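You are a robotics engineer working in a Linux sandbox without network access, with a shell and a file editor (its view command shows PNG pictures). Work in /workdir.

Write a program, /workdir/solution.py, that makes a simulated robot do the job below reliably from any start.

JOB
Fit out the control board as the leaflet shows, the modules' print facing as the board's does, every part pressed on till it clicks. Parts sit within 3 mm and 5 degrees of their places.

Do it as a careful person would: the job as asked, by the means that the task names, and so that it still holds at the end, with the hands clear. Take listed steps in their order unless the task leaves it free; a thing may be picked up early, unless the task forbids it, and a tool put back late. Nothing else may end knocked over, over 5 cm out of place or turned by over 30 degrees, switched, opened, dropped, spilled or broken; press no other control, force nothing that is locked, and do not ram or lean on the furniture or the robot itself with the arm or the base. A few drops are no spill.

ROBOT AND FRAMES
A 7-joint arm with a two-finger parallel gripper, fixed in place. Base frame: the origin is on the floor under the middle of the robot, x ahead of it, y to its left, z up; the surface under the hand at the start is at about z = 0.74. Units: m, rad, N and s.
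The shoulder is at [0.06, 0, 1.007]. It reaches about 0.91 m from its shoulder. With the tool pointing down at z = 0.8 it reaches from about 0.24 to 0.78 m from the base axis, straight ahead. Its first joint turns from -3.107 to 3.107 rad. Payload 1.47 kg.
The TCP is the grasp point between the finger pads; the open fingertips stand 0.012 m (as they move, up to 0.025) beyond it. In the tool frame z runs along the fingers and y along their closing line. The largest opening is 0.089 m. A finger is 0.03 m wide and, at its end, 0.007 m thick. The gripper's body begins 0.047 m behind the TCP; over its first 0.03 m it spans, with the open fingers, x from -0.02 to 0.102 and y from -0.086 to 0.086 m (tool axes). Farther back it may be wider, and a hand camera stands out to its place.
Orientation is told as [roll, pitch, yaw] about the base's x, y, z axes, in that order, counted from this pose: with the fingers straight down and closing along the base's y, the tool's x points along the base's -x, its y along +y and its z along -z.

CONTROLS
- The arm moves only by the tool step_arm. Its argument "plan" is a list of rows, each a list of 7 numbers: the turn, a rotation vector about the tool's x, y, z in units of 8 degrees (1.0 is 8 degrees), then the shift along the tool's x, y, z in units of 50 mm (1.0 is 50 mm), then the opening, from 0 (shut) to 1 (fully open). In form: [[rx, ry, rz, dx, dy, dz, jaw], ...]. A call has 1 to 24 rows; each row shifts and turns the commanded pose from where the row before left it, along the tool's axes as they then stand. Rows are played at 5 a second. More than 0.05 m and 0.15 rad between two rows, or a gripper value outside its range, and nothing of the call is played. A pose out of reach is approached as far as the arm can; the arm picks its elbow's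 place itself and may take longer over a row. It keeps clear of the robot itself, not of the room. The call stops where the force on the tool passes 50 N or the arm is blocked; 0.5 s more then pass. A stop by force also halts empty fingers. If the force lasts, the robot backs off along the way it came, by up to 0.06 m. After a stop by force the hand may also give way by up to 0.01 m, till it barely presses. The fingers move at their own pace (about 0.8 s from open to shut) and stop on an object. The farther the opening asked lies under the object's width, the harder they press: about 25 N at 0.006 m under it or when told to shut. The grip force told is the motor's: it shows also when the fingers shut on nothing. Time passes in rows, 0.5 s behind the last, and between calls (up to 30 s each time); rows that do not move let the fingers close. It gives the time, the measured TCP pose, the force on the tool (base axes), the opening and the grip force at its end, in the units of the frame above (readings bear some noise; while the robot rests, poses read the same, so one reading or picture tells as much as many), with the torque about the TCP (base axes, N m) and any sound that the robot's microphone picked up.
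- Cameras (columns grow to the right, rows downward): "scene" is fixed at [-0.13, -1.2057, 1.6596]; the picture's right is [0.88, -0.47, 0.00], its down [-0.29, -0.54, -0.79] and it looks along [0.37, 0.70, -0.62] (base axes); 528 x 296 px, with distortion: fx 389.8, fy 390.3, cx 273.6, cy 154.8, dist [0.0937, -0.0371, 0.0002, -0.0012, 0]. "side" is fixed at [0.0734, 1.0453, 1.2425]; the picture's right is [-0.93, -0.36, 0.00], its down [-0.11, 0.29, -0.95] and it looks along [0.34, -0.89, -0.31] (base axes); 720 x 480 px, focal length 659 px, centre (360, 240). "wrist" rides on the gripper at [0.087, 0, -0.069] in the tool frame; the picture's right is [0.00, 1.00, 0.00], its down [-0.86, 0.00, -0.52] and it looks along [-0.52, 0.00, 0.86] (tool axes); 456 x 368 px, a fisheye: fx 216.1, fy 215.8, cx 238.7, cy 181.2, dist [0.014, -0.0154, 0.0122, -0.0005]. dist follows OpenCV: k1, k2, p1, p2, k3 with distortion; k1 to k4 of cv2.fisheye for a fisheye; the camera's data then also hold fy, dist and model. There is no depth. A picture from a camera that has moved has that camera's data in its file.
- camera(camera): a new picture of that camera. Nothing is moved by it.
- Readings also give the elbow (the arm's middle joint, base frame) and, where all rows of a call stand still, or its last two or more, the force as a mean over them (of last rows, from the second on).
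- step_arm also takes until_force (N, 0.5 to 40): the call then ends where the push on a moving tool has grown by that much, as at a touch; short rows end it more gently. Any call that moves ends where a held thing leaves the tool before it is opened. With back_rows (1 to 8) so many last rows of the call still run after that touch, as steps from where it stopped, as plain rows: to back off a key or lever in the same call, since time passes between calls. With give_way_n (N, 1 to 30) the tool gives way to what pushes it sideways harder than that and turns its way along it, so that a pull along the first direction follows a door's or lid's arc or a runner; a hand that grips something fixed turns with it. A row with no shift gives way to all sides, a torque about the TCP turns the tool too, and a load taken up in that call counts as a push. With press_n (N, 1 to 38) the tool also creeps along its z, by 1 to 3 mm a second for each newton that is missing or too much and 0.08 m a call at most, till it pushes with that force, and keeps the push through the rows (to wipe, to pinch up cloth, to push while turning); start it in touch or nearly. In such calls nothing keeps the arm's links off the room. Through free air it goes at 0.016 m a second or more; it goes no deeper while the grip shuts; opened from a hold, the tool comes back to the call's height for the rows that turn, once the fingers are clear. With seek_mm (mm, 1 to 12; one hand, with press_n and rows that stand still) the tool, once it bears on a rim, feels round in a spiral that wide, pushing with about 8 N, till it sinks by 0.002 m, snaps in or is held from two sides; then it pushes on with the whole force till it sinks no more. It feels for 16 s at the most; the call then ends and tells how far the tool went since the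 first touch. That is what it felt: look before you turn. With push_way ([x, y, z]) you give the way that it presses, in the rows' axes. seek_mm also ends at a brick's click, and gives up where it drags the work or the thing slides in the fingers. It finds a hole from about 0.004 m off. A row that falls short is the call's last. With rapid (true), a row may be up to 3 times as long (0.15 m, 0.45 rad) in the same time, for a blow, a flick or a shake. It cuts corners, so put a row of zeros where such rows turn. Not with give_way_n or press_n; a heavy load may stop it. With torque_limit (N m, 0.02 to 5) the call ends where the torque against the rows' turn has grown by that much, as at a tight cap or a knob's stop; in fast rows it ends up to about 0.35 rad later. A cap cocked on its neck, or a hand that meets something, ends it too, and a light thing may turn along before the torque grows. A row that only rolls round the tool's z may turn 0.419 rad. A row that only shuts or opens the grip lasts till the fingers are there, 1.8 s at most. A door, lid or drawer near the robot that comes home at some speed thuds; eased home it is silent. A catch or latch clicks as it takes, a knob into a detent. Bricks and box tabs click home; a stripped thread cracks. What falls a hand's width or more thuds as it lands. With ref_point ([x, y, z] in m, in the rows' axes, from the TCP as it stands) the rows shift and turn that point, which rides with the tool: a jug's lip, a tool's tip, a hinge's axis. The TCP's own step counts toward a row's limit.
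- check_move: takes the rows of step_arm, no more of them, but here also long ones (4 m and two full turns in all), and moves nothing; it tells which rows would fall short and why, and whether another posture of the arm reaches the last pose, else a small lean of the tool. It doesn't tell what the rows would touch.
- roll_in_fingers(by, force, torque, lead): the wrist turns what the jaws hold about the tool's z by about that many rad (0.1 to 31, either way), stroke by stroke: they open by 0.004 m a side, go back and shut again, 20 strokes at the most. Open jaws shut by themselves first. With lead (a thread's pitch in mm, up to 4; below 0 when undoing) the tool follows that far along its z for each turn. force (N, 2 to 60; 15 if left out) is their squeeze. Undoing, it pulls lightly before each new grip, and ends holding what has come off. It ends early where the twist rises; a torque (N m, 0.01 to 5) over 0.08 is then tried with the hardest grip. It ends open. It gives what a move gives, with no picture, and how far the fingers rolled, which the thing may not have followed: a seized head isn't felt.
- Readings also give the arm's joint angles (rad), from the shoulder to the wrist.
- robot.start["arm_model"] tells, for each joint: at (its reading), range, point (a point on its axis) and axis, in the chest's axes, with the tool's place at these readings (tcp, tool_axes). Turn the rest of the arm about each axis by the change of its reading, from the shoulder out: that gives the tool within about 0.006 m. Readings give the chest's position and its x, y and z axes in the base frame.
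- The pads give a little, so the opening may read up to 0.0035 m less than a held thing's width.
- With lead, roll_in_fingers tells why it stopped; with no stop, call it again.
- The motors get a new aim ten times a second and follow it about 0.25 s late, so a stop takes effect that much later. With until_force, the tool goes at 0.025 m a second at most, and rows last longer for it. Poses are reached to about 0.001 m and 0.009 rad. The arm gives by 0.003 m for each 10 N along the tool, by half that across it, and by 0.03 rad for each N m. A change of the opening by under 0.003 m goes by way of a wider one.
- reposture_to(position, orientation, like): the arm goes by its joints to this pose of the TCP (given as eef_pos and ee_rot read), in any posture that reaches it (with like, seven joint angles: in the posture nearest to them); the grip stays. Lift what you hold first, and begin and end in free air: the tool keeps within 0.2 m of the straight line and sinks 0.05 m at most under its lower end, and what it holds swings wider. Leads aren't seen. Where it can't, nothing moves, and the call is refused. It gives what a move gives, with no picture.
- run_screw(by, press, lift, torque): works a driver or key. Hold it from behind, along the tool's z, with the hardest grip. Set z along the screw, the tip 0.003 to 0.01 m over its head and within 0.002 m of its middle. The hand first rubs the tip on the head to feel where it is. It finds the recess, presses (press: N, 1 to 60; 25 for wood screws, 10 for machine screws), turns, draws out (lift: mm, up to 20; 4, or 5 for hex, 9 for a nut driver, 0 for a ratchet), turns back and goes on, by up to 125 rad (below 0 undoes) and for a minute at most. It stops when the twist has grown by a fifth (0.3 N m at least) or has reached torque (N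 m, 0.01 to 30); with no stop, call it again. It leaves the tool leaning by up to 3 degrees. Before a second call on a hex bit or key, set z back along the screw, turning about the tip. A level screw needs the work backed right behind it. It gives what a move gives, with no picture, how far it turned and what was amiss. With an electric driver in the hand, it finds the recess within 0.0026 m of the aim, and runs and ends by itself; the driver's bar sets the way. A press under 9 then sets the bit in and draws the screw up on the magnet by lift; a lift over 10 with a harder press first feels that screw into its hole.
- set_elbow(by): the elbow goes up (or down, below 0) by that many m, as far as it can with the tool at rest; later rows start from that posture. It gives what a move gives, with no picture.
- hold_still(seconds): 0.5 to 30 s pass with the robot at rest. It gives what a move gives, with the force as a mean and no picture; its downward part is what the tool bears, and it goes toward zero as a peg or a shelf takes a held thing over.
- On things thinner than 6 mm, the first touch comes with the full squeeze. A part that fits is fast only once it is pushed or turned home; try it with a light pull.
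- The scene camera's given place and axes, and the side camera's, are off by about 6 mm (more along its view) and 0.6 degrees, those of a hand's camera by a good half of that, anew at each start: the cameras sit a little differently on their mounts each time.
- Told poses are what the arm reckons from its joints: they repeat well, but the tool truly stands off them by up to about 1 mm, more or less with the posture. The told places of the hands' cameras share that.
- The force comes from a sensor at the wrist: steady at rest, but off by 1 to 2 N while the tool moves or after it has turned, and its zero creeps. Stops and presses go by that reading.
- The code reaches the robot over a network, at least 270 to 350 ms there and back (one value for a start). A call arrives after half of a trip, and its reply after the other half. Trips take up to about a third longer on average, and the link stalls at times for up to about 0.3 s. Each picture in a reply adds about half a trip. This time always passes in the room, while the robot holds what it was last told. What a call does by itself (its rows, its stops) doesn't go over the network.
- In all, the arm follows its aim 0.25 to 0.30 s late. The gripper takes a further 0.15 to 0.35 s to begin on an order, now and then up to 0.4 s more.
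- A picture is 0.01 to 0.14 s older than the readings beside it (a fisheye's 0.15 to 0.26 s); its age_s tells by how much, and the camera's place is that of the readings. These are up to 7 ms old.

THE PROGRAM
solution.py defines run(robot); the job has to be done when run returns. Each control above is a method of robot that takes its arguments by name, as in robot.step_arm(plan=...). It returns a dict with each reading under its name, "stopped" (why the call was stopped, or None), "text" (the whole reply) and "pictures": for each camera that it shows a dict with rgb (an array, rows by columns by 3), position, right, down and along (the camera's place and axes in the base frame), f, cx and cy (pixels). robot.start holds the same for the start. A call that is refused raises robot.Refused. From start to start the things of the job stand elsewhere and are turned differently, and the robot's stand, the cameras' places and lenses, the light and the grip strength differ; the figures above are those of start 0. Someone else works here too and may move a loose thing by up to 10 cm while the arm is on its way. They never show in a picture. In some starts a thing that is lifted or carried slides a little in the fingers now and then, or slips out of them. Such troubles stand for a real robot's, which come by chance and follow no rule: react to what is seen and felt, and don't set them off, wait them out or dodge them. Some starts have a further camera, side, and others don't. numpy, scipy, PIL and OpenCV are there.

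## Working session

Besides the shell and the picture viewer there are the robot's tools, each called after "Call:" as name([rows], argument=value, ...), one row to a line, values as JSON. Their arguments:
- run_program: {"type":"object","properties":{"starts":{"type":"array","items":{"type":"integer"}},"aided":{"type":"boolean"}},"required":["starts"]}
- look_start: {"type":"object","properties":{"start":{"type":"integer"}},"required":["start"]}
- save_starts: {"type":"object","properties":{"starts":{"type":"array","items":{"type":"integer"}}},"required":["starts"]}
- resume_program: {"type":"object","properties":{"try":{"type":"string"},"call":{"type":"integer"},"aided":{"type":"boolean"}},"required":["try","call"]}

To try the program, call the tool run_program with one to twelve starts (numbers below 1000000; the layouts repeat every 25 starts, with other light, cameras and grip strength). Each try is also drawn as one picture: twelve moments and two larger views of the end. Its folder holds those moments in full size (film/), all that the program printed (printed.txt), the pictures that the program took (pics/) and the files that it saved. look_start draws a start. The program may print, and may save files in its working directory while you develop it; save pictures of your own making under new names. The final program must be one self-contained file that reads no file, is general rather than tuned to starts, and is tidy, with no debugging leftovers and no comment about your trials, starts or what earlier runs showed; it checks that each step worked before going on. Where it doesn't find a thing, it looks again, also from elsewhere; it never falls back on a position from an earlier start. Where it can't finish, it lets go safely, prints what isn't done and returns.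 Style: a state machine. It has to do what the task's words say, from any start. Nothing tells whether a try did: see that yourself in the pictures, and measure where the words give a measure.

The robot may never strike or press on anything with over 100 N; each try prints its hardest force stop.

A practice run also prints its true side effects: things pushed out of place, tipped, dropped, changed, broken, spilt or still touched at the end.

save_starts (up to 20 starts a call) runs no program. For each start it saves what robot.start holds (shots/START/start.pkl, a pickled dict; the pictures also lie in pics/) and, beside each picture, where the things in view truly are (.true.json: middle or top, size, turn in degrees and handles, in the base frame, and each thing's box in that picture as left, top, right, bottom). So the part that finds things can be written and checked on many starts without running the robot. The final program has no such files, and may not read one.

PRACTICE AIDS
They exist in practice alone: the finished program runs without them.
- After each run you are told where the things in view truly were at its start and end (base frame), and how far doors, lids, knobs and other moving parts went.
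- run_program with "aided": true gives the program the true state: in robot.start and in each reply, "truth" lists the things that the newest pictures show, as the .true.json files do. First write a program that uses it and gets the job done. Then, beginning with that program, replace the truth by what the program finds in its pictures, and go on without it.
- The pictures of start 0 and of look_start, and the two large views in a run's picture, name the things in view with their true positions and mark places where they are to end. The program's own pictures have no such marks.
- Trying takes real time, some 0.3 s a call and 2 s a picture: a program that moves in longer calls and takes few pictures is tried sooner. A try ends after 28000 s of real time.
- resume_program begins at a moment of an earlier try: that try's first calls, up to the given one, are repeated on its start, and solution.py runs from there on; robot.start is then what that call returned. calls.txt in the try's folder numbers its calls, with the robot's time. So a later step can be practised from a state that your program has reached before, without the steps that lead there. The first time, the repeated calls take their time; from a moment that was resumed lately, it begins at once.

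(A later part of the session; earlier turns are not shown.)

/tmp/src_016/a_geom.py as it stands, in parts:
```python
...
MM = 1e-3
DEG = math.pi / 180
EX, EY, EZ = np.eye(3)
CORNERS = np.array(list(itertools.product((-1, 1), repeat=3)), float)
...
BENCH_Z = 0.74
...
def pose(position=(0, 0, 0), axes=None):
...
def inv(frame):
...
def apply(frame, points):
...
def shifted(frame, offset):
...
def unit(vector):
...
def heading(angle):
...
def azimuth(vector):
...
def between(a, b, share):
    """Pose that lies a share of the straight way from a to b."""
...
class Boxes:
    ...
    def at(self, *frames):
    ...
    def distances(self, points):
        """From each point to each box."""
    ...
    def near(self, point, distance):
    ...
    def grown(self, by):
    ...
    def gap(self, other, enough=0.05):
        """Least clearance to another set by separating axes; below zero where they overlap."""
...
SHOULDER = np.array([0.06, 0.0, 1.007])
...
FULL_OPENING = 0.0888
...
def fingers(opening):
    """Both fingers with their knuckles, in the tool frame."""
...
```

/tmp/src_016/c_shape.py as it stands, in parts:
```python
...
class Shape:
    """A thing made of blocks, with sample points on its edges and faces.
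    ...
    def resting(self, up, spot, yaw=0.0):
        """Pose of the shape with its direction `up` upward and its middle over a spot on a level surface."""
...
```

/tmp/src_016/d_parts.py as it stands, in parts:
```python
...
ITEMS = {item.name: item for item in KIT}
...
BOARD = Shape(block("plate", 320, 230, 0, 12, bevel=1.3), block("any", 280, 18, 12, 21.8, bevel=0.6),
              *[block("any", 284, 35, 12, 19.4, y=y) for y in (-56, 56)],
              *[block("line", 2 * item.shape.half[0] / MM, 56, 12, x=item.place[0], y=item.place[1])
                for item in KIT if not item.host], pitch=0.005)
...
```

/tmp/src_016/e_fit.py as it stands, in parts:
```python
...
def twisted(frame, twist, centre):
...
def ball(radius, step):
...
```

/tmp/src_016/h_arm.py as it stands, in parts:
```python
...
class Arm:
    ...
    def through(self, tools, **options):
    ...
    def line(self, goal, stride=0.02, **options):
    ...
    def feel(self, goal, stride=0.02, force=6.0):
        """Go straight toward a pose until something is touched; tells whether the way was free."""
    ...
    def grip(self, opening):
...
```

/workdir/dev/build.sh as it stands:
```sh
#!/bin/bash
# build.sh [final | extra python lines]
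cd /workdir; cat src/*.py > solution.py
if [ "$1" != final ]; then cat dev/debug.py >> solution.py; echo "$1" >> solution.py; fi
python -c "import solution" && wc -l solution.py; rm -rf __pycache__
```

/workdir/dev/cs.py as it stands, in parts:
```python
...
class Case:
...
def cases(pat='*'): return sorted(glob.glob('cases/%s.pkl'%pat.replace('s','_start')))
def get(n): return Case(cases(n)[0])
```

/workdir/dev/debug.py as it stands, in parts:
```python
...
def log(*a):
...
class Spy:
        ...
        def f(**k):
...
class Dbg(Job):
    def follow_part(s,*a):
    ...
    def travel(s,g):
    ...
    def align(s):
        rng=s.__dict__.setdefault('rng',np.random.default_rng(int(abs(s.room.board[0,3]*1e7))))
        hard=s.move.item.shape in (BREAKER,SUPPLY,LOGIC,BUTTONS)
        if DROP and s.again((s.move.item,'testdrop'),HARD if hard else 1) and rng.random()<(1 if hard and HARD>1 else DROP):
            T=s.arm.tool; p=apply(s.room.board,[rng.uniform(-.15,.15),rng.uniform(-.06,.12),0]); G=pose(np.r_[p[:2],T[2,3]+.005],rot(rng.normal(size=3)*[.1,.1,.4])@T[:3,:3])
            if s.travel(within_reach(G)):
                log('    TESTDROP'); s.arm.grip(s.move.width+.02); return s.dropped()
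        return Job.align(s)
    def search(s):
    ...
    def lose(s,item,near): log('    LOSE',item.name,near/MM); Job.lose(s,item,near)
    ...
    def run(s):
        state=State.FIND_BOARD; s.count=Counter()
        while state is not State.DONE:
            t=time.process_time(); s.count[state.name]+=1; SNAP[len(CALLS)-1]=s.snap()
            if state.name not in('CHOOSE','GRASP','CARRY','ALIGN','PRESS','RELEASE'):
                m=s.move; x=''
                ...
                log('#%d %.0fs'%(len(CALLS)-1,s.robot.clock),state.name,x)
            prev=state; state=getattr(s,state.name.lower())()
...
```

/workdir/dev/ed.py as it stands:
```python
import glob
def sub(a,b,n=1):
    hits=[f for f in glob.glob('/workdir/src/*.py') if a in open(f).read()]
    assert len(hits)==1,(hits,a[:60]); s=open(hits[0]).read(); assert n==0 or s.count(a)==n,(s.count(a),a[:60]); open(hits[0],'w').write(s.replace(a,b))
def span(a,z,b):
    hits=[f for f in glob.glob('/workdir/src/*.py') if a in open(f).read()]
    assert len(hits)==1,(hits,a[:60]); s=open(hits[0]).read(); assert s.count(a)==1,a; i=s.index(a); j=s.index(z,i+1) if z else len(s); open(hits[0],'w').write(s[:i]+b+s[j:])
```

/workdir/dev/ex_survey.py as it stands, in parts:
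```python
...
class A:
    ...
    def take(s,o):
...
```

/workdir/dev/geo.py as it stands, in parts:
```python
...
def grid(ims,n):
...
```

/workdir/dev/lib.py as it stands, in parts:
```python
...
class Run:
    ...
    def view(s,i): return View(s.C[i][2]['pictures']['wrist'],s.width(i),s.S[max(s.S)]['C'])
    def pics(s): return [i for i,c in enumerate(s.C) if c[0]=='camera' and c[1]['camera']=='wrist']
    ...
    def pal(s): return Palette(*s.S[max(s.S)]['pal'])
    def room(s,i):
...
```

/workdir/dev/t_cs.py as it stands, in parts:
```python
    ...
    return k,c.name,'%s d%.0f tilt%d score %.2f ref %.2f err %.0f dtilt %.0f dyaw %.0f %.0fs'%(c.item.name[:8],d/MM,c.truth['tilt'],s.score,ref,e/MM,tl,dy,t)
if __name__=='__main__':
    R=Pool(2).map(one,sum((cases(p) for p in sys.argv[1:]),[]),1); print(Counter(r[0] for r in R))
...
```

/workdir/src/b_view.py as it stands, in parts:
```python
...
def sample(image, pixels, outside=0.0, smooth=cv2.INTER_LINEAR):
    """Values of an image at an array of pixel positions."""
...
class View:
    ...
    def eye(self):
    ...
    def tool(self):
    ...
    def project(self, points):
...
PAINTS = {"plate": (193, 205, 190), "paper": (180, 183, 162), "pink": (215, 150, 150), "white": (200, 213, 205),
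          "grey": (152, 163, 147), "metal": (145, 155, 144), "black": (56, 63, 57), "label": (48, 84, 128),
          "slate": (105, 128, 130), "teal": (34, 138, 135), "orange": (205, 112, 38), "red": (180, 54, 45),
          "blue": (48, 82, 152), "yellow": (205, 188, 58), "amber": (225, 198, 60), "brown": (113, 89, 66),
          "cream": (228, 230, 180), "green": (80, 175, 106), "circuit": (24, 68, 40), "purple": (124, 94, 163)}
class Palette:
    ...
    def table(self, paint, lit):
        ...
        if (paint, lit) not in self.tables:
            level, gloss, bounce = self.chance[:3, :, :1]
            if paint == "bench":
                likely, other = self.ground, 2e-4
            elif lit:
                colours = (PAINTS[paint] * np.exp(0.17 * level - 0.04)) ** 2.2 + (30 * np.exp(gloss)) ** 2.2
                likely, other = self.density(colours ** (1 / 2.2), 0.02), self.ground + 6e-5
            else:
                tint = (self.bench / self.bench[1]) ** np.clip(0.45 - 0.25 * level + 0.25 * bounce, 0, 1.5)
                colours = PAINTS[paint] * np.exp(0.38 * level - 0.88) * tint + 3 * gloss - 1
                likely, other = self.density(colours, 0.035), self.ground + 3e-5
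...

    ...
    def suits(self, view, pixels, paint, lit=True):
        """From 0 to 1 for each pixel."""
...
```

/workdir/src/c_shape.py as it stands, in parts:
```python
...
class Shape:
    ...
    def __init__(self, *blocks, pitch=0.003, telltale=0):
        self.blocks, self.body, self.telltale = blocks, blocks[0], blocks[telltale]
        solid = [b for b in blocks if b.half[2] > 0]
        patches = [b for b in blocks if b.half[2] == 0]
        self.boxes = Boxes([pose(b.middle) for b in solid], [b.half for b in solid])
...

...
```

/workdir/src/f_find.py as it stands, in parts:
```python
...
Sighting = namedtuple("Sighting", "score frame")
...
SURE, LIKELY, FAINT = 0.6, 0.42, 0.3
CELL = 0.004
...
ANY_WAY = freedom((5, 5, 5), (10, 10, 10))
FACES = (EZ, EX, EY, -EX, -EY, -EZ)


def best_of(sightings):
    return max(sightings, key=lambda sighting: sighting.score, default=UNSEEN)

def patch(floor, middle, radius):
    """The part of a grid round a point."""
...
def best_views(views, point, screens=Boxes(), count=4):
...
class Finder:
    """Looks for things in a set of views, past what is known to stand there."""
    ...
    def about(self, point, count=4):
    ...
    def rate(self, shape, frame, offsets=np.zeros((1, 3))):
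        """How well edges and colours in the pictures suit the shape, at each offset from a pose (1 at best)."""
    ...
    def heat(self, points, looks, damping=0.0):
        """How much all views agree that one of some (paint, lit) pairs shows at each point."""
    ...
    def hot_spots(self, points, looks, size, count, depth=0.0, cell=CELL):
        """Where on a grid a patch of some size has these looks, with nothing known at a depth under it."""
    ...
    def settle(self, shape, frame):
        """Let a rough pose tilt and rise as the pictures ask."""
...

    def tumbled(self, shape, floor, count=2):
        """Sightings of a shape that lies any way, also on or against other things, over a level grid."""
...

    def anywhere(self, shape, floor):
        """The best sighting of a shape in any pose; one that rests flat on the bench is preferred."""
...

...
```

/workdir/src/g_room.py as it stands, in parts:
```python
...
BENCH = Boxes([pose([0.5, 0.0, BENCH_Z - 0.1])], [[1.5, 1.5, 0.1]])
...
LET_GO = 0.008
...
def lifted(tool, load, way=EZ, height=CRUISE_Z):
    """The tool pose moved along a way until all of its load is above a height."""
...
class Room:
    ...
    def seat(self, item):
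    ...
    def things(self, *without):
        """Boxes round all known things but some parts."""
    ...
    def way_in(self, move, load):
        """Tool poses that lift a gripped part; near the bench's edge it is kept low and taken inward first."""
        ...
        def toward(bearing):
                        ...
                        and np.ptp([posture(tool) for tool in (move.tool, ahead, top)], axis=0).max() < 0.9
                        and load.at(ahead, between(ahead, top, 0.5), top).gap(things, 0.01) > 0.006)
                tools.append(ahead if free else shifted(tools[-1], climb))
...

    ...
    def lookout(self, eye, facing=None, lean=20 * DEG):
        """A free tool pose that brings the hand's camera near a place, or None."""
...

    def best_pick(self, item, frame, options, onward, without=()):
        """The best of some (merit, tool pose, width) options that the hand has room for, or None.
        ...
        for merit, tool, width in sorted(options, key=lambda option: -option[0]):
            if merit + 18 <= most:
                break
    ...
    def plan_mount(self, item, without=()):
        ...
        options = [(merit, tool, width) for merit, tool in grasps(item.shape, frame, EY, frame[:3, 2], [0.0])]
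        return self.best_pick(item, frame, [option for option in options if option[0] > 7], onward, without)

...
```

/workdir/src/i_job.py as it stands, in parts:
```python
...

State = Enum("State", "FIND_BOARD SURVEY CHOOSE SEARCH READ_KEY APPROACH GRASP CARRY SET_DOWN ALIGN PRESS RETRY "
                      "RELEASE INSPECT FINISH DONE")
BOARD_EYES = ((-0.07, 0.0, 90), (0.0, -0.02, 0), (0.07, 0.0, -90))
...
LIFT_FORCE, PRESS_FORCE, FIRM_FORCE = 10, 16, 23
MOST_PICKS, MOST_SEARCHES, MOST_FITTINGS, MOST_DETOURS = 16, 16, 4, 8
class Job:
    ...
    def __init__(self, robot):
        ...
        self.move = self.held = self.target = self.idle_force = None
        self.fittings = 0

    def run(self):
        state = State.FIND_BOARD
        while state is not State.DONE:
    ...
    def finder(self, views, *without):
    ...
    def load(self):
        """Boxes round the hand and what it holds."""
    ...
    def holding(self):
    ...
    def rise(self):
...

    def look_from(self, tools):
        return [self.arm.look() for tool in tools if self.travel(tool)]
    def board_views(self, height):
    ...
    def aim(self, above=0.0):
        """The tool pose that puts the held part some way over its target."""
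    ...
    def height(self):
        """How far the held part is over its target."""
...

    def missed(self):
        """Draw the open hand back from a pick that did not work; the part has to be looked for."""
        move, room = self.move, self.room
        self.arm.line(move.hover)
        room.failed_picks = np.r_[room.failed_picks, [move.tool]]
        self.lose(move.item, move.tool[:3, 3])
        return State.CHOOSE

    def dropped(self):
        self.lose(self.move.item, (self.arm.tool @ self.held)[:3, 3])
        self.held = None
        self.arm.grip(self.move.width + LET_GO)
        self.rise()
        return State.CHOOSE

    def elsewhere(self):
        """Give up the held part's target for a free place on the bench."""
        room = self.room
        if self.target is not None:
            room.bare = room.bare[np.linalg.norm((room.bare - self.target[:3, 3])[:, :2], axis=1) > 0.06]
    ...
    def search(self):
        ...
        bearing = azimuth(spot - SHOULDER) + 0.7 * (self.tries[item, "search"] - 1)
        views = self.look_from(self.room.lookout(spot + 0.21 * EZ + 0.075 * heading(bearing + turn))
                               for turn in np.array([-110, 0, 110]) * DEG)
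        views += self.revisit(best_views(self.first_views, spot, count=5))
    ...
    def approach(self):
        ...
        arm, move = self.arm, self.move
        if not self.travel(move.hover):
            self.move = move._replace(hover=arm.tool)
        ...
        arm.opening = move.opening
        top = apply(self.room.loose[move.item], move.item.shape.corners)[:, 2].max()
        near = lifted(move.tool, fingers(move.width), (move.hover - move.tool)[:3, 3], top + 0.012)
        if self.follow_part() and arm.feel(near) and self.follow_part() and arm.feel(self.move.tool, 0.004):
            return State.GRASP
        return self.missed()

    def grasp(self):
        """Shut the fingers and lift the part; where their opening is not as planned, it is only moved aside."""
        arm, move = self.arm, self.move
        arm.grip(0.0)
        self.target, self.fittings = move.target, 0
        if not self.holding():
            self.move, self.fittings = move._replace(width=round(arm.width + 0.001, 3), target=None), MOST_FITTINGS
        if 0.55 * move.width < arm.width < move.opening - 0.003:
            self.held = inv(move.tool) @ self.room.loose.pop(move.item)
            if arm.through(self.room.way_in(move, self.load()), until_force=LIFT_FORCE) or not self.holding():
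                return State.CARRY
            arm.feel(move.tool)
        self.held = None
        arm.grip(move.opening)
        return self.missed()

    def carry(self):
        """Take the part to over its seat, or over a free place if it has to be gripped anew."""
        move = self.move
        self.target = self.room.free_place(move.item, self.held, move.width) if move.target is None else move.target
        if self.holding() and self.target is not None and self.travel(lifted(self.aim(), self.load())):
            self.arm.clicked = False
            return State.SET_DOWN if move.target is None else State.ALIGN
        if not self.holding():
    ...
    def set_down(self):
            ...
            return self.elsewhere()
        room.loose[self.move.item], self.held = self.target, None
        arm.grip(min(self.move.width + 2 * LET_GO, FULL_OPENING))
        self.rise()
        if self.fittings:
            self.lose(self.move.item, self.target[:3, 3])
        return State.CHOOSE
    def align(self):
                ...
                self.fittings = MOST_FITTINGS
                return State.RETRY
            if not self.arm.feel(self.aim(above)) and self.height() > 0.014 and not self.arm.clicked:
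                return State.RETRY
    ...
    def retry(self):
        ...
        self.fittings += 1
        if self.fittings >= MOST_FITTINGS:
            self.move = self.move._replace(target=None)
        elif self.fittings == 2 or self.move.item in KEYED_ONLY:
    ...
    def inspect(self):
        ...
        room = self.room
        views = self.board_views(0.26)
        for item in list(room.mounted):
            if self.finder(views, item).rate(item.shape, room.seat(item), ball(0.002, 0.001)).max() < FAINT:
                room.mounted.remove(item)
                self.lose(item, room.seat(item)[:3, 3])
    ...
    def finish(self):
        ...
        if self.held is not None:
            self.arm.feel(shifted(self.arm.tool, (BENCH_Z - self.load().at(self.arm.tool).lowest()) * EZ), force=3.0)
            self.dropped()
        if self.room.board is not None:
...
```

```bash
cd /workdir/dev; export OMP_NUM_THREADS=1; cat > /tmp/col.py <<'EOF'
exec(open('cs.py').read())
r=Run('017_start7'); print([ (k,v) for k,v in r.C[r.pics()[0]][2].items() if k not in('pictures','truth')])
for n in sorted(glob.glob('../runs/01[457]*/calls.pkl')):
    r=Run(n.split('/')[2]); k0=min(k for k,s in r.S.items() if len(s['loose'])>=17); L=r.S[k0]['loose']; V=[r.view(i) for i in r.pics()[:11]]; out=[]
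    for nm,p in (('input module',(-.009,0,.0571)),('output module',(-.009,0,.0571)),('red terminal',(0,.0085,.0431)),('blue terminal',(0,.0085,.0431)),('yellow terminal',(0,.0085,.0431)),('memory module',(0,0,.0307))):
        P=apply(L[nm],p); v=best_views(V,P)[0]; px=v.project(P[None]); out.append('%s %.1f'%((sample(v.rgb,px)[0]*r.pal.gain).round().astype(int),r.pal.suits(v,px,ITEMS[nm].shape.body.paint)[0]))
    print(r.name[-7:],*out)
EOF
python /tmp/col.py
```

```text
[('stopped', None), ('text', 'taken'), ('taken', '')]
_start1 [ 50 118 115] 1.0 [218 124  57] 1.0 [245 130 121] 0.9 [ 56  95 180] 1.0 [196 179  89] 1.0 [141 113 175] 1.0
start13 [ 93 136 131] 0.9 [199 123  79] 1.0 [253  91  82] 0.9 [ 54  95 180] 1.0 [284 268 145] 0.9 [165 126 204] 1.0
start18 [ 92 139 134] 0.9 [146  74  26] 0.0 [232  59  50] 0.3 [ 40  75 147] 0.9 [173 154  43] 0.9 [142 102 183] 1.0
start19 [ 76 125 119] 0.9 [144  82  40] 0.9 [218  58  49] 0.9 [ 53  96 186] 0.9 [194 172  43] 0.4 [123  84 164] 0.9
_start2 [ 52 118 114] 1.0 [213 129  76] 1.0 [243 132 124] 0.9 [ 62  92 161] 1.0 [204 179  44] 0.0 [142  98 186] 0.9
start42 [50 97 94] 0.9 [178  93  37] 1.0 [248  54  43] 0.0 [ 56  93 176] 1.0 [208 185  53] 1.0 [119  82 158] 1.0
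_start6 [ 84 130 125] 0.9 [202 116  49] 1.0 [229 102  93] 0.9 [ 94 125 187] 0.9 [215 197  79] 1.0 [156 121 192] 1.0
_start8 [ 58 103 100] 0.9 [148  95  66] 0.9 [236  76  70] 1.0 [ 66  93 159] 1.0 [203 183  67] 1.0 [122  84 165] 0.6
start21 [ 34 126 124] 1.0 [156 107  83] 0.9 [249  81  74] 1.0 [ 55  77 128] 1.0 [178 159  43] 0.7 [147 108 188] 1.0
start23 [ 78 123 118] 0.9 [155  83  35] 1.0 [214  67  57] 1.0 [ 66  83 120] 0.9 [182 163  45] 1.0 [166 129 207] 1.0
start24 [ 91 136 130] 0.9 [175  90  26] 0.5 [213  79  69] 1.0 [ 68  94 160] 1.0 [224 203  74] 1.0 [171 135 213] 1.0
_start4 [ 94 157 151] 1.0 [155  82  31] 1.0 [210  66  59] 1.0 [ 68 110 199] 1.0 [221 197  52] 0.9 [146 108 184] 1.0
start11 [ 50 122 119] 1.0 [182 106  62] 1.0 [257 137 129] 0.8 [ 49  95 187] 0.3 [256 227  70] 1.0 [147 116 184] 1.0
_start5 [ 74 117 113] 0.9 [158 103  73] 0.9 [252 146 136] 0.8 [ 92 117 177] 1.0 [264 248 137] 0.9 [171 135 207] 1.0
_start7 [ 28 136 132] 0.3 [188 103  44] 1.0 [288 169 156] 0.7 [ 54  74 120] 1.0 [294 276 162] 0.9 [188 147 229] 0.9
_start9 [108 161 153] 0.9 [137  72  31] 0.8 [215  86  79] 1.0 [120 145 200] 0.9 [236 220 119] 1.0 [173 133 214] 1.0
```

```bash
cd /workdir/dev; export OMP_NUM_THREADS=1; cat > e.py <<'EOF'
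from ed import *
sub('''            level, gloss, bounce = self.chance[:3, :, :1]
''','''            level, gloss, bounce = self.chance[:3, :, :1]
            pure = PAINTS.get(paint, 1) * (PAINTS.get(paint, 1) / np.max(PAINTS.get(paint, 1))) ** (0.08 * self.chance[0, :, 1:2] + 0.03)
''')
sub('''colours = (PAINTS[paint] * np.exp(0.17''','''colours = (pure * np.exp(0.17''')
sub('''colours = PAINTS[paint] * np.exp(0.38''','''colours = pure * np.exp(0.38''')
span('''    def tumbled(self, shape, floor, count=2):''','''    def anywhere(''','''    def box_poses(self, box, spot, count):
        """The likeliest poses of a box near a spot, out of all, by how well the views agree on its edges."""
        cell = 0.001 + 0.05 * max(box.half)
        reach = REACH + int(np.linalg.norm(box.half) / cell) + 1
        steps = np.indices([2 * reach + 1] * 3).reshape(3, -1).T - reach
        space, strides = spot + steps * cell, (2 * reach + 1) ** np.array([2, 1, 0])
        field, weight = 0, 1
        for view in self.views:
            x, y = (view.project(spot + np.eye(3) * MM) - view.project(spot)).T
            forms = np.float32([np.outer(y, y) - np.outer(x, x), -2 * np.outer(x, y)] / (x @ x)).reshape(2, 9)
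            grain = cv2.GaussianBlur(view.grain, (0, 0), BLUR * cell / MM * np.linalg.norm(x))
            grain *= (view.open * np.where(view.compared, OLD + (1 - OLD) * view.changed, 1)
                      / (np.linalg.norm(grain, axis=2) + SAT))[..., None]
            pixels = view.project(space)
            field, weight = field + sample(grain, pixels) @ forms, weight + sample(view.open, pixels)
        field /= weight[:, None]
        solid = (self.screens.grown(-0.003).near(spot, reach * cell) + BENCH).distances(space + 0.003 * EZ).min(1) == 0
        field[solid] = -0.5 * np.eye(3).ravel()
        middles = np.flatnonzero((np.linalg.norm(steps, axis=1) <= REACH) & (space[:, 2] > BENCH_Z + min(box.half) - cell))
        warmth = self.heat(space[middles], [(box.paint, True), (box.paint, False)]) ** WARM
        middles, warmth = middles[warmth > 0.6 * warmth.max()], warmth[warmth > 0.6 * warmth.max()]
        points, along, n1, n2 = Shape(box._replace(middle=np.zeros(3)), pitch=3 * cell).edges[:4]
        eyes = np.array([view.eye - spot for view in self.views])
        sightings = []
        for axes in BOX_TURNS:
            shows = np.mean((n1 @ axes.T @ eyes.T > 0) | (n2 @ axes.T @ eyes.T > 0), 1).astype(np.float32)
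            support = np.float32([np.outer(axis, axis).ravel() for axis in axes.T]) @ field.T
            starts = (points @ axes.T / cell).round().astype(int) @ strides + along.argmax(1) * len(space)
            scores = warmth * sum(share * support.take(middles + start) for share, start in zip(shows, starts) if share > 0.2) / np.linalg.norm(shows)
            sightings.append(Sighting(scores.max(), pose(space[middles[scores.argmax()]], axes)))
        return [sighting.frame for sighting in sorted(sightings, key=lambda sighting: -sighting.score)[:count]]

    def tumbled(self, shape, floor, count=2):
        """Sightings of a shape that lies any way, also on or against other things, over a level grid."""
        body = shape.body
        space = floor[::2, ::2, None] + np.arange(min(shape.half), 0.09 + min(shape.half), 2 * CELL)[:, None] * EZ
        sightings = []
        for spot in self.hot_spots(space, [(body.paint, True), (body.paint, False)], np.mean(shape.half), count, cell=2 * CELL):
            close = self.about(spot + 0.005 * EZ, 6)
            frames = [box @ pose(axes=turn) @ pose(-body.middle) for box in close.box_poses(body, spot, 20)
                      for turn in Rotation.create_group("D2").as_matrix()]
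            rough = best_of(close.settle(shape, frame) for frame in close.search(shape, frames, ball(0.004, 0.002), 4))
            frames = [rough.frame @ twisted(np.eye(4), np.r_[0, 0, 0, turn], shape.middle)
                      for turn in Rotation.create_group("O").as_rotvec()]
            sightings += [rough] + [close.settle(shape, frame) for frame in close.search(shape, frames, ball(0.0075, 0.0025), 4)]
        return sightings

''')
sub('''FACES = (EZ, EX, EY, -EX, -EY, -EZ)
''','''FACES = (EZ, EX, EY, -EX, -EY, -EZ)
BOX_TURNS = [BOARD.resting(unit(np.array(up, float)), EZ, yaw)[:3, :3] for up in itertools.product(range(4), range(4), range(-3, 4))
             if np.abs(up).max() == 3 and (up[2] >= 0 or all(up)) for yaw in np.arange(0, 360, 12) * DEG]
REACH, BLUR, OLD, SAT, WARM = 15, 0.6, 0.4, 0.3, 0.15
''')
EOF
python e.py; cat > t_box.py <<'EOF'
exec(open('cs.py').read())
from multiprocessing import Pool
exec(sys.argv[1])
def one(f):
    c=Case(f); sh=c.shape
    if np.linalg.norm((c.c-c.spot)[:2])>.15 or c.after is None: return None
    fl=patch(c.room.floor,c.spot,.16); space = fl[::2, ::2, None] + np.arange(min(sh.half), 0.09 + min(sh.half), 2 * CELL)[:, None] * EZ
    H=c.f.hot_spots(space,[(sh.body.paint, lit) for lit in (True, False)],np.mean(sh.half),2,cell=2*CELL)
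    if not H: return c.name,'nospot',999,0
    k=int(np.argmin([np.linalg.norm(h-c.c)+.02*i for i,h in enumerate(H)])); t=time.process_time(); B=c.f.about(H[k]+.005*EZ,6).box_poses(sh.body,H[k],300); t=time.process_time()-t
    T=apply(c.after,CORNERS*sh.body.half+sh.body.middle); e=[KDTree(T).query(apply(b,CORNERS*sh.body.half))[0].mean() for b in B]
    return c.name,'%s spot%d %.0f'%(c.item.name[:6],k,np.linalg.norm(H[k]-c.c)/MM),next((i for i,x in enumerate(e) if x<.0095),999),t
if __name__=='__main__':
    R=[r for r in Pool(2).map(one,sum((cases(p) for p in sys.argv[2:]),[]),1) if r]; print(len(BOX_TURNS),'ranks',sorted(r[2] for r in R),'t %.1f'%np.mean([r[3] for r in R]))
    for r in R:
        if r[2]>5: print(*r[:3])
EOF
time python t_box.py pass '017*'
```

```text
1680 ranks [0, 0, 0, 0, 0, 0, 0, 0, 0, 0, 0, 0, 0, 0, 0, 0, 0, 0, 0, 0, 0, 0, 0, 0, 0, 0, 0, 0, 0, 0, 0, 0, 0, 0, 0, 0, 0, 0, 0, 0, 0, 0, 0, 0, 0, 0, 0, 2, 2, 2, 17, 999, 999] t 5.9
017s11_0762 yellow spot0 12 17
017s5_0425 logic  spot0 44 999
017s9_0746 power  spot0 40 999
real	2m50.881s
user	5m31.684s
sys	0m3.659s
```

```bash
cd /workdir/dev; export OMP_NUM_THREADS=1; cat > e.py <<'EOF'
from ed import *
sub('''        solid = [b for b in blocks if b.half[2] > 0]
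''','''        self.looks = {(b.paint, lit) for b in blocks for lit in (True, False)
                      if np.prod(b.half[:2] / self.body.half[:2]) > 0.55}
        solid = [b for b in blocks if b.half[2] > 0]
''')
sub('''self.hot_spots(space, [(body.paint, True), (body.paint, False)], np.mean''','''self.hot_spots(space, shape.looks, np.mean''')
sub('''    def box_poses(self, box, spot, count):''','''    def box_poses(self, shape, spot, count):''')
sub('''close.box_poses(body, spot, 20)''','''close.box_poses(shape, spot, 20)''')
sub('''        cell = 0.001 + 0.05 * max(box.half)
''','''        box = shape.body
        cell = 0.001 + 0.05 * max(box.half)
        spot = np.maximum(spot, (-1, -1, BENCH_Z + min(box.half) + 10 * cell))
''')
sub('''np.flatnonzero((np.linalg.norm(steps, axis=1) <= REACH) &''','''np.flatnonzero((np.abs(steps).max(1) <= REACH) &''')
sub('''self.heat(space[middles], [(box.paint, True), (box.paint, False)])''','''self.heat(space[middles], shape.looks)''')
sub('''REACH, BLUR, OLD, SAT, WARM = 15,''','''REACH, BLUR, OLD, SAT, WARM = 17,''')
sub('''        middles, warmth = middles[warmth > 0.6 * warmth.max()], warmth[warmth > 0.6 * warmth.max()]
''','''        middles, warmth = (column[warmth >= np.median(warmth)] for column in (middles, warmth))
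''')
EOF
python e.py; sed -i 's/\[(sh.body.paint, lit) for lit in (True, False)\]/sh.looks/; s/box_poses(sh.body/box_poses(sh/' t_box.py t_cv.py; time ALL=1 python t_cs.py '017*' > /tmp/o.txt; awk '$1!="ok" || $0!~/dyaw -?[0-9] / || $0!~/err [0-2] dtilt [0-3] /' /tmp/o.txt
```

```text
Counter({'ok': 52, 'far': 14, 'BAD': 1})
ok 017s11_0035 circuit  d103 tilt90 score 0.84 ref 0.84 err 0 dtilt 0 dyaw 153 13s
ok 017s11_0125 circuit  d105 tilt90 score 0.60 ref 0.61 err 1 dtilt 0 dyaw 37 11s
ok 017s11_0187 power su d94 tilt90 score 0.61 ref 0.59 err 1 dtilt 1 dyaw 39 24s
ok 017s11_0857 output p d16 tilt90 score 0.75 ref 0.75 err 1 dtilt 0 dyaw 128 7s
ok 017s11_1088 button b d97 tilt174 score 0.73 ref 0.73 err 2 dtilt 6 dyaw 1 23s
ok 017s5_0135 circuit  d131 tilt90 score 0.83 ref 0.83 err 1 dtilt 0 dyaw -106 12s
ok 017s5_1115 yellow t d54 tilt90 score 0.75 ref 0.78 err 1 dtilt 1 dyaw -12 9s
ok 017s5_1146 yellow t d17 tilt90 score 0.82 ref 0.82 err 1 dtilt 0 dyaw 99 9s
ok 017s5_1205 fuse bas d76 tilt0 score 0.88 ref 0.88 err 1 dtilt 0 dyaw -180 8s
ok 017s7_0290 power su d74 tilt90 score 0.75 ref 0.75 err 1 dtilt 0 dyaw 117 14s
ok 017s9_0022 relay K2 d0 tilt0 score 0.70 ref 0.70 err 1 dtilt 0 dyaw 179 7s
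BAD 017s9_0549 power su d106 tilt90 score 0.52 ref 0.81 err 19 dtilt 0 dyaw 91 15s
ok 017s9_0967 output p d1 tilt0 score 0.80 ref 0.83 err 1 dtilt 0 dyaw 179 6s
real	6m25.230s
user	12m26.297s
sys	0m8.327s
```

```bash
cd /workdir/dev; export OMP_NUM_THREADS=1; cat > e.py <<'EOF'
from ed import *
span('''    def grasp(self):''','''    def carry(self):''','''    def grasp(self):
        """Shut the fingers and check their opening; a part that is not held as planned is only moved aside."""
        arm, move = self.arm, self.move
        frame = self.room.loose.pop(move.item)
        arm.grip(0.0)
        if not 0.55 * move.width < arm.width < move.opening - 0.003:
            return self.missed()
        self.held, self.target, self.fittings, arm.clicked = inv(move.tool) @ frame, move.target, 0, False
        self.sure = self.holding() and frame[2, 2] > 0.99
        if not self.holding():
            self.move = move._replace(width=round(arm.width + 0.001, 3), target=None)
        return State.LIFT

    def lift(self):
        """Lift the part gently; one that catches on something is drawn straight up and only moved aside."""
        arm = self.arm
        if not arm.through(self.room.way_in(self.move, self.load()), until_force=LIFT_FORCE) and self.holding():
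            self.move, self.sure = self.move._replace(target=None), False
            if not arm.feel(lifted(arm.tool, self.load()), force=FIRM_FORCE) and self.holding():
                return self.missed()
        return State.CARRY

''')
sub('''APPROACH GRASP CARRY SET_DOWN ALIGN PRESS RETRY "
                      "RELEASE''','''APPROACH GRASP LIFT CARRY SET_DOWN ALIGN PRESS "
                      "RETRY RELEASE''')
span('''    def missed(self):''','''    def elsewhere(self):''','''    def missed(self):
        """Open the hand and draw it back from a pick that did not work; the part has to be looked for."""
        move, room = self.move, self.room
        self.held = None
        self.arm.grip(move.opening)
        self.arm.line(lifted(self.arm.tool, self.load(), (move.hover - move.tool)[:3, 3]))
        room.failed_picks = np.r_[room.failed_picks, [move.tool]]
        self.lose(move.item, move.tool[:3, 3])
        return State.CHOOSE

    def dropped(self):
        """The part has left the fingers; unless it fell home with a click, it has to be looked for."""
        if self.arm.clicked and self.move.target is not None:
            return State.RELEASE
        self.lose(self.move.item, (self.arm.tool @ self.held)[:3, 3])
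        self.let_go(LET_GO)
        return State.CHOOSE

''')
sub('''    def look_from(self, tools):''','''    def let_go(self, play):
        self.held = None
        self.arm.grip(min(self.move.width + play, FULL_OPENING))
        self.rise()

    def look_from(self, tools):''')
sub('''        room.loose[self.move.item], self.held = self.target, None
        arm.grip(min(self.move.width + 2 * LET_GO, FULL_OPENING))
        self.rise()
        if self.fittings:
''','''        room.loose[self.move.item] = self.target
        self.let_go(2 * LET_GO)
        if not self.sure:
''')
sub('''        self.arm.grip(self.move.width + LET_GO)
        self.held = None
        self.rise()
        self.room.mounted''','''        self.let_go(LET_GO)
        self.room.mounted''')
sub('''force=3.0)
            self.dropped()''','''force=3.0)
            self.let_go(LET_GO)''')
sub('''        if self.fittings >= MOST_FITTINGS:
            self.move = self.move._replace(target=None)''','''        if self.fittings >= MOST_FITTINGS:
            self.move, self.sure = self.move._replace(target=None), False''')
sub('''        self.fittings = 0

    def run''','''        self.fittings = 0
        self.sure = False

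    def run''')
sub('''                return State.RETRY
        return State.PRESS''','''                return State.RETRY
        return State.PRESS if self.holding() else self.dropped()''')
span('''        if not self.travel(move.hover):''','''    def grasp(self):''','''        top = apply(self.room.loose[move.item], move.item.shape.corners)[:, 2].max()
        near = lifted(move.tool, fingers(move.width), (move.hover - move.tool)[:3, 3], top + 0.012)
        arm.opening = move.opening
        arrived = (self.travel(move.hover) and self.follow_part() and arm.feel(near)
                   and self.follow_part() and arm.feel(self.move.tool, 0.004))
        return State.GRASP if arrived else self.missed()

''')
sub('''load.at(ahead, between(ahead, top, 0.5), top).gap(things, 0.01) > 0.006)''','''load.at(shifted(ahead, -2 * climb), between(ahead, top, 0.4), top).gap(things, 0.01) > 0.006)''')
sub('''    def best_pick(self, item, frame, options, onward, without=()):''','''    def best_pick(self, item, frame, options, onward, without=(), least=-math.inf):''')
sub('''            if merit + 18 <= most:''','''            if merit + 18 <= most or merit < least:''')
sub('''[option for option in options if option[0] > 7], onward, without)''','''options, onward, without, least=7)''')
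sub('''        views = self.look_from(self.room.lookout(spot + 0.21 * EZ + 0.075 * heading(bearing + turn))
''','''        over = spot + 0.21 * EZ - 0.03 * heading(azimuth(spot - SHOULDER))
        views = self.look_from(self.room.lookout(over + 0.075 * heading(bearing + turn))
''')
EOF
python e.py; sed -i "s/'CHOOSE','GRASP','CARRY'/'CHOOSE','GRASP','LIFT','CARRY'/" debug.py; sed -i "s/grasp w.\*CARRY/grasp w.*LIFT/" Q; cat > t_insp.py <<'EOF'
exec(open('lib.py').read())
import re
O=ball(.009,.0015); d=np.linalg.norm(O,axis=1)
for n in sorted(glob.glob('../runs/%s/log.txt'%sys.argv[1])):
    m=re.findall(r'#(\d+) \S+ INSPECT',open(n).read())
    if not m: continue
    r=Run(n.split('/')[2]); a=int(m[-1]); V=[r.view(i) for i in r.pics() if i>a][:3]; room=r.room(a+1); out=[]
    for it in room.mounted:
        s=Finder(V,r.pal,room.things(it)).rate(it.shape,room.seat(it),O); near=s[d<.0025].max(); far=s[d>.0035].max()
        if far>near-.02 or near<.45: out.append('%s %.2f %.2f %s'%(it.name[:9],near,far,O[s.argmax()]/MM))
    print(r.name,*out)
EOF
python t_insp.py '01[245]*'
```

```text
012_start10 power sup 0.63 0.62 [0. 0. 0.] fuse base 0.65 0.63 [0. 0. 0.] black rel 0.50 0.49 [ 0.   1.5 -1.5] cream rel 0.64 0.62 [ 0.   0.  -1.5] button bo 0.63 0.61 [0.  0.  1.5] input plu 0.68 0.69 [-1.5  1.5  4.5] output pl 0.57 0.57 [0.  1.5 3. ] relay K1 0.65 0.69 [1.5 1.5 3. ] relay K2 0.74 0.73 [1.5 0.  1.5] fuse 0.64 0.64 [1.5 0.  4.5]
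012_start14 power sup 0.61 0.60 [0. 0. 0.] input mod 0.65 0.64 [ 1.5  0.  -1.5] output mo 0.67 0.65 [0. 0. 3.] yellow te 0.67 0.66 [0. 0. 0.] black rel 0.49 0.48 [1.5 0.  0. ] input plu 0.69 0.68 [1.5 0.  0. ] output pl 0.62 0.61 [0.  0.  1.5] memory mo 0.69 0.68 [0. 0. 3.] relay K2 0.76 0.75 [ 0.   0.  -1.5]
014_start1 power sup 0.62 0.62 [ 1.5  0.  -3. ] input mod 0.65 0.65 [0. 0. 3.] output mo 0.69 0.69 [ 1.5 -1.5 -1.5] red termi 0.74 0.72 [ 0.   0.  -1.5] black rel 0.52 0.53 [ 0.   0.  -4.5] cream rel 0.62 0.63 [1.5 0.  4.5] output pl 0.62 0.62 [0.  0.  1.5] memory mo 0.67 0.67 [0.  0.  1.5]
014_start13 power sup 0.61 0.60 [ 1.5  0.  -1.5] input mod 0.58 0.56 [ 1.5 -1.5  0. ] blue term 0.77 0.75 [0. 0. 0.] output pl 0.58 0.58 [0. 0. 3.] relay K1 0.64 0.66 [ 3.  -3.  -1.5]
014_start18 input mod 0.63 0.62 [ 0.  -1.5  0. ] output mo 0.68 0.67 [ 0.  -1.5  0. ] fuse base 0.67 0.66 [0. 0. 0.] cream rel 0.63 0.65 [ 0.  -1.5 -4.5] relay K2 0.73 0.72 [0. 0. 0.]
014_start19 power sup 0.65 0.63 [0. 0. 0.] input mod 0.64 0.63 [0. 0. 3.] output mo 0.68 0.66 [0.  0.  1.5] red termi 0.68 0.68 [0.  0.  1.5] fuse base 0.62 0.61 [0. 0. 0.] black rel 0.54 0.53 [1.5 0.  1.5] cream rel 0.64 0.65 [ 0.  -1.5 -7.5] button bo 0.65 0.64 [0. 0. 3.] output pl 0.62 0.62 [0.  0.  1.5] relay K2 0.75 0.73 [ 0.   0.  -1.5] fuse 0.70 0.72 [1.5 0.  4.5]
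014_start2 power sup 0.64 0.63 [0. 0. 0.] output mo 0.69 0.69 [ 1.5 -1.5 -3. ] fuse base 0.67 0.65 [0. 0. 0.] black rel 0.55 0.53 [1.5 0.  0. ] cream rel 0.59 0.62 [ 0.  -1.5 -4.5] button bo 0.67 0.65 [0. 0. 0.] output pl 0.60 0.59 [0. 0. 3.] relay K2 0.73 0.72 [ 0.  -1.5 -1.5] fuse 0.75 0.75 [0.  0.  1.5]
014_start42 power sup 0.63 0.62 [0. 0. 0.] input mod 0.62 0.62 [0.  0.  1.5] red termi 0.68 0.66 [0.  0.  1.5] blue term 0.74 0.73 [0.  0.  1.5] yellow te 0.69 0.67 [0. 0. 0.] black rel 0.46 0.45 [ 0.  -1.5 -1.5] cream rel 0.61 0.60 [0. 0. 0.] input plu 0.73 0.71 [0.  0.  1.5] output pl 0.61 0.60 [0. 0. 3.] memory mo 0.62 0.62 [-1.5  1.5  1.5] relay K1 0.73 0.72 [ 0.   0.  -1.5] relay K2 0.71 0.70 [ 0.  0. -3.]
014_start6 power sup 0.62 0.62 [ 0.   1.5 -3. ] input mod 0.62 0.61 [0. 0. 0.] output mo 0.68 0.67 [1.5 0.  0. ] red termi 0.65 0.63 [0.  0.  1.5] blue term 0.68 0.66 [-1.5  0.  -1.5] yellow te 0.68 0.67 [0. 0. 0.] black rel 0.58 0.58 [ 0.  0. -3.] cream rel 0.63 0.63 [ 0.  -1.5 -4.5] button bo 0.62 0.62 [0. 0. 0.] output pl 0.60 0.58 [0. 0. 0.] relay K2 0.71 0.70 [ 0.   0.  -1.5]
014_start8 circuit b 0.56 0.55 [0.  0.  1.5] power sup 0.63 0.62 [ 1.5  0.  -1.5] logic con 0.68 0.67 [1.5 0.  0. ] input mod 0.64 0.62 [0.  0.  1.5] output mo 0.66 0.65 [0.  0.  1.5] red termi 0.69 0.68 [0. 0. 0.] blue term 0.73 0.71 [0. 0. 0.] yellow te 0.68 0.67 [1.5 0.  3. ] fuse base 0.63 0.62 [0.  0.  1.5] black rel 0.41 0.41 [ 0.  0. -3.] cream rel 0.59 0.58 [0. 0. 0.] input plu 0.69 0.67 [0.  0.  1.5] output pl 0.60 0.61 [-1.5  0.   4.5] relay K1 0.63 0.65 [1.5 1.5 3. ] relay K2 0.71 0.70 [ 0.   0.  -1.5] fuse 0.70 0.69 [0.  1.5 1.5]
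015_start23 power sup 0.63 0.63 [ 1.5  0.  -3. ] logic con 0.72 0.71 [0. 0. 3.] red termi 0.62 0.60 [ 0.   1.5 -1.5] black rel 0.60 0.60 [ 0.  0. -3.] cream rel 0.61 0.62 [ 1.5 -1.5  6. ] output pl 0.57 0.58 [0. 0. 3.] relay K2 0.69 0.67 [1.5 0.  1.5]
015_start24 power sup 0.60 0.58 [0. 0. 0.] input mod 0.68 0.68 [0.  0.  1.5] red termi 0.60 0.58 [0. 0. 0.] blue term 0.67 0.67 [0.  0.  1.5] fuse base 0.55 0.55 [1.5 0.  7.5] black rel 0.53 0.53 [ 0.   0.  -1.5] cream rel 0.53 0.52 [ 0.  0. -3.] button bo 0.62 0.62 [ 0.   0.  -1.5] input plu 0.70 0.69 [0. 0. 3.] relay K1 0.54 0.52 [1.5 0.  3. ] fuse 0.59 0.61 [-1.5 -1.5 -3. ]
```

```bash
cd /workdir/dev; export OMP_NUM_THREADS=1; cat > e.py <<'EOF'
from ed import *
sub('''        views = self.board_views(0.26)
        for item in list(room.mounted):
            if self.finder(views, item).rate(item.shape, room.seat(item), ball(0.002, 0.001)).max() < FAINT:
''','''        views, offsets = self.board_views(0.26), ball(0.009, 0.0015)
        for item in list(room.mounted):
            scores = self.finder(views, item).rate(item.shape, room.seat(item), offsets)
            if scores[np.linalg.norm(offsets, axis=1) < 0.0025].max() < max(FAINT, scores.max() - 0.08):
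''')
s=open('debug.py').read()
s=s.replace("""            T=s.arm.tool; p=apply(s.room.board,[rng.uniform(-.15,.15),rng.uniform(-.06,.12),0])""","""            if rng.random()<.45:
                s.arm.feel(s.aim(rng.uniform(.012,max(.02,s.height())))); log('    TESTDROP seat'); s.arm.grip(s.move.width+.008); return s.dropped()
            T=s.arm.tool; p=apply(s.room.board,[rng.uniform(-.15,.15),rng.uniform(-.03,.1),0])""")
open('debug.py','w').write(s)
s=open('D').read()
s=s.replace("out+=' DROP'","out+=' SEATDROP' if 'seat' in l else ' DROP'")
open('D','w').write(s)
EOF
python e.py; ./build.sh "LIMIT=3200;DROP=.7;MOST_SEARCHES=6"
```

```text
1850 solution.py
```

Call:
run_program(starts=[12,15,16,20], aided=true)

```text
start 12: the program ran to its end; ended at 2843 s after 1243 calls; force stops 0; side effects: none; picture: runs/018_start12/film.png
truly, at the start (base frame, m): circuit breaker middle [0.683, -0.065, 0.775], turned 50.0 degrees; power supply middle [0.384, -0.215, 0.776], turned -71.0 degrees; logic controller middle [0.512, -0.292, 0.771], turned -80.0 degrees; input module middle [0.425, -0.366, 0.769], turned 140.0 degrees; output module middle [0.615, -0.309, 0.769], turned -178.0 degrees; terminal block middle [0.399, 0.43, 0.762], turned -140.0 degrees; terminal block middle [0.371, -0.051, 0.762], turned -8.0 degrees; terminal block middle [0.483, 0.216, 0.762], turned -164.0 degrees; fuse base middle [0.644, 0.099, 0.756], turned -24.0 degrees; relay base middle [0.421, 0.369, 0.754], turned 94.0 degrees; relay base middle [0.354, 0.136, 0.754], turned 11.0 degrees; button board middle [0.521, -0.44, 0.76], turned -141.0 degrees; terminal plug middle [0.357, 0.278, 0.752], turned 164.0 degrees; terminal plug middle [0.501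, 0.325, 0.752], turned 137.0 degrees; memory module middle [0.367, 0.349, 0.755], turned 63.0 degrees; relay middle [0.799, 0.399, 0.76], turned 37.0 degrees
truly, at the end (base frame, m): circuit breaker middle [0.556, 0.104, 0.789], turned -90.0 degrees; power supply middle [0.556, 0.055, 0.79], turned -90.0 degrees; logic controller middle [0.556, -0.011, 0.785], turned -90.0 degrees; input module middle [0.556, -0.07, 0.783], turned -90.0 degrees; output module middle [0.556, -0.108, 0.783], turned -90.0 degrees; terminal block middle [0.444, 0.117, 0.776], turned -91.0 degrees; terminal block middle [0.444, 0.091, 0.776], turned -90.0 degrees; terminal block middle [0.444, 0.065, 0.776], turned -90.0 degrees; fuse base middle [0.444, 0.038, 0.77], turned -90.0 degrees; relay base middle [0.444, 0.004, 0.768], turned -90.0 degrees; relay base middle [0.444, -0.037, 0.768], turned -90.0 degrees; button board middle [0.444, -0.094, 0.774], turned -90.0 degrees; terminal plug middle [0.557, -0.112, 0.817], turned 90.0 degrees; terminal plug middle [0.556, -0.074, 0.817], turned 90.0 degrees; memory module middle [0.557, -0.035, 0.824], turned -89.0 degrees; relay middle [0.444, -0.037, 0.795], turned 90.0 degrees
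Not done: the black relay base is not mounted; it was not found.
Not done: the relay K1 is not mounted; it was not found.
Not done: the fuse is not mounted; it was not found.
mounted 15 clock 2843.0 real 3750 {'SURVEY': 9, 'APPROACH': 39, 'SEARCH': 38, 'SET_DOWN': 8, 'RETRY': 2}

start 15: the program ran to its end; ended at 3226 s after 1369 calls; force stops 0; side effects: none; picture: runs/018_start15/film.png
truly, at the start (base frame, m): circuit breaker middle [0.479, 0.349, 0.775], turned 134.0 degrees; power supply middle [0.557, -0.601, 0.776], turned 179.0 degrees; logic controller middle [0.456, -0.486, 0.771], turned -131.0 degrees; input module middle [0.484, -0.32, 0.769], turned -73.0 degrees; output module middle [0.547, -0.423, 0.769], turned 159.0 degrees; terminal block middle [0.356, 0.099, 0.762], turned -111.0 degrees; terminal block middle [0.641, -0.49, 0.762], turned 122.0 degrees; terminal block middle [0.459, 0.27, 0.762], turned 32.0 degrees; fuse base middle [0.693, 0.228, 0.756], turned 77.0 degrees; relay base middle [0.657, 0.137, 0.754], turned -1.0 degrees; relay base middle [0.334, 0.301, 0.754], turned 45.0 degrees; button board middle [0.339, -0.253, 0.76], turned -108.0 degrees; terminal plug middle [0.483, 0.15, 0.752], turned 29.0 degrees; terminal plug middle [0.725, 0.289, 0.752], turned -51.0 degrees; memory module middle [0.538, 0.399, 0.755], turned 10.0 degrees; relay middle [0.54, 0.461, 0.76], turned -60.0 degrees
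truly, at the end (base frame, m): circuit breaker middle [0.556, 0.004, 0.789], turned -90.0 degrees; power supply middle [0.556, -0.046, 0.79], turned -90.0 degrees; logic controller middle [0.556, -0.112, 0.785], turned -90.0 degrees; input module middle [0.556, -0.17, 0.783], turned -90.0 degrees; output module middle [0.556, -0.208, 0.783], turned -90.0 degrees; terminal block middle [0.786, -0.242, 0.751], turned -95.0 degrees; terminal block middle [0.444, -0.009, 0.776], turned -90.0 degrees; terminal block middle [0.444, -0.035, 0.776], turned -90.0 degrees; fuse base middle [0.444, -0.062, 0.77], turned -90.0 degrees; relay base middle [0.444, -0.095, 0.768], turned -90.0 degrees; relay base middle [0.444, -0.136, 0.768], turned -90.0 degrees; button board middle [0.444, -0.194, 0.774], turned -90.0 degrees; terminal plug middle [0.556, -0.174, 0.817], turned 90.0 degrees; terminal plug middle [0.556, -0.212, 0.817], turned -90.0 degrees; memory module middle [0.556, -0.135, 0.824], turned -90.0 degrees; relay middle [0.444, -0.095, 0.795], turned -90.0 degrees
mounted 15 clock 3225.8 real 4130 {'SURVEY': 4, 'SEARCH': 42, 'APPROACH': 49, 'SET_DOWN': 16}

start 16: the program ran to its end; ended at 3208 s after 1407 calls; force stops 0; side effects: none; picture: runs/018_start16/film.png
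truly, at the start (base frame, m): circuit breaker middle [0.476, 0.639, 0.775], turned -111.0 degrees; power supply middle [0.315, -0.041, 0.776], turned -176.0 degrees; logic controller middle [0.48, -0.091, 0.771], turned 179.0 degrees; input module middle [0.595, -0.186, 0.769], turned -140.0 degrees; output module middle [0.702, -0.177, 0.769], turned -55.0 degrees; terminal block middle [0.286, 0.387, 0.762], turned -120.0 degrees; terminal block middle [0.485, -0.23, 0.762], turned -139.0 degrees; terminal block middle [0.292, 0.485, 0.762], turned -104.0 degrees; fuse base middle [0.412, 0.329, 0.756], turned 87.0 degrees; relay base middle [0.456, 0.417, 0.754], turned -161.0 degrees; relay base middle [0.379, 0.486, 0.754], turned 70.0 degrees; button board middle [0.395, -0.168, 0.76], turned -92.0 degrees; terminal plug middle [0.51, 0.418, 0.752], turned -157.0 degrees; terminal plug middle [0.591, 0.309, 0.752], turned -2.0 degrees; memory module middle [0.6, 0.232, 0.755], turned -99.0 degrees; relay middle [0.617, 0.397, 0.76], turned -19.0 degrees
truly, at the end (base frame, m): circuit breaker middle [0.506, 0.255, 0.789], turned -90.0 degrees; power supply middle [0.506, 0.205, 0.79], turned -90.0 degrees; logic controller middle [0.506, 0.139, 0.785], turned -90.0 degrees; input module middle [0.506, 0.081, 0.783], turned -90.0 degrees; output module middle [0.506, 0.043, 0.783], turned -90.0 degrees; terminal block middle [0.394, 0.267, 0.776], turned -90.0 degrees; terminal block middle [0.394, 0.241, 0.776], turned -90.0 degrees; terminal block middle [0.394, 0.215, 0.776], turned -90.0 degrees; fuse base middle [0.5, -0.099, 0.756], turned 104.0 degrees; relay base middle [0.394, 0.155, 0.768], turned -90.0 degrees; relay base middle [0.394,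 0.114, 0.768], turned -90.0 degrees; button board middle [0.441, -0.099, 0.76], turned -115.0 degrees; terminal plug middle [0.506, 0.077, 0.817], turned 91.0 degrees; terminal plug middle [0.5, 0.051, 0.818], turned -18.0 degrees; memory module middle [0.649, 0.143, 0.75], turned -83.0 degrees; relay middle [0.617, 0.397, 0.76], turned -19.0 degrees
mounted 11 clock 3207.8 real 4106 {'SURVEY': 4, 'SEARCH': 46, 'APPROACH': 47, 'SET_DOWN': 22}

start 20: the program ran to its end; ended at 3040 s after 1262 calls; force stops 0; side effects: none; picture: runs/018_start20/film.png
truly, at the start (base frame, m): circuit breaker middle [0.094, 0.444, 0.775], turned -49.0 degrees; power supply middle [0.506, 0.058, 0.776], turned 150.0 degrees; logic controller middle [0.914, 0.127, 0.771], turned -10.0 degrees; input module middle [0.721, -0.033, 0.769], turned -171.0 degrees; output module middle [0.82, -0.059, 0.769], turned 148.0 degrees; terminal block middle [0.128, 0.684, 0.762], turned 10.0 degrees; terminal block middle [0.656, 0.177, 0.762], turned 70.0 degrees; terminal block middle [0.28, 0.268, 0.762], turned 91.0 degrees; fuse base middle [0.265, 0.355, 0.756], turned 179.0 degrees; relay base middle [0.373, 0.451, 0.754], turned 24.0 degrees; relay base middle [0.104, 0.571, 0.754], turned -121.0 degrees; button board middle [0.621, 0.015, 0.76], turned -160.0 degrees; terminal plug middle [0.228, 0.581, 0.752], turned 156.0 degrees; terminal plug middle [0.59, 0.426, 0.752], turned -6.0 degrees; memory module middle [0.416, 0.659, 0.755], turned -93.0 degrees; relay middle [0.206, 0.434, 0.76], turned -165.0 degrees
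truly, at the end (base frame, m): circuit breaker middle [0.461, 0.396, 0.789], turned -45.0 degrees; power supply middle [0.496, 0.361, 0.79], turned -45.0 degrees; logic controller middle [0.543, 0.314, 0.785], turned -45.0 degrees; input module middle [0.584, 0.273, 0.783], turned -45.0 degrees; output module middle [0.611, 0.246, 0.783], turned -45.0 degrees; terminal block middle [0.372, 0.326, 0.776], turned -45.0 degrees; terminal block middle [0.391, 0.307, 0.776], turned -44.0 degrees; terminal block middle [0.409, 0.289, 0.776], turned -45.0 degrees; fuse base middle [0.429, 0.27, 0.77], turned -45.0 degrees; relay base middle [0.453, 0.246, 0.768], turned -45.0 degrees; relay base middle [0.481, 0.218, 0.768], turned -45.0 degrees; button board middle [0.522, 0.177, 0.774], turned -45.0 degrees; terminal plug middle [0.587, 0.271, 0.817], turned 135.0 degrees; terminal plug middle [0.614, 0.244, 0.817], turned -45.0 degrees; memory module middle [0.559, 0.299, 0.824], turned -45.0 degrees; relay middle [0.482, 0.217, 0.795], turned -45.0 degrees
Not done: the fuse is not mounted; it was not found.
mounted 17 clock 3040.1 real 3962 {'SURVEY': 3, 'APPROACH': 46, 'SET_DOWN': 16, 'SEARCH': 32, 'RETRY': 2}
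```

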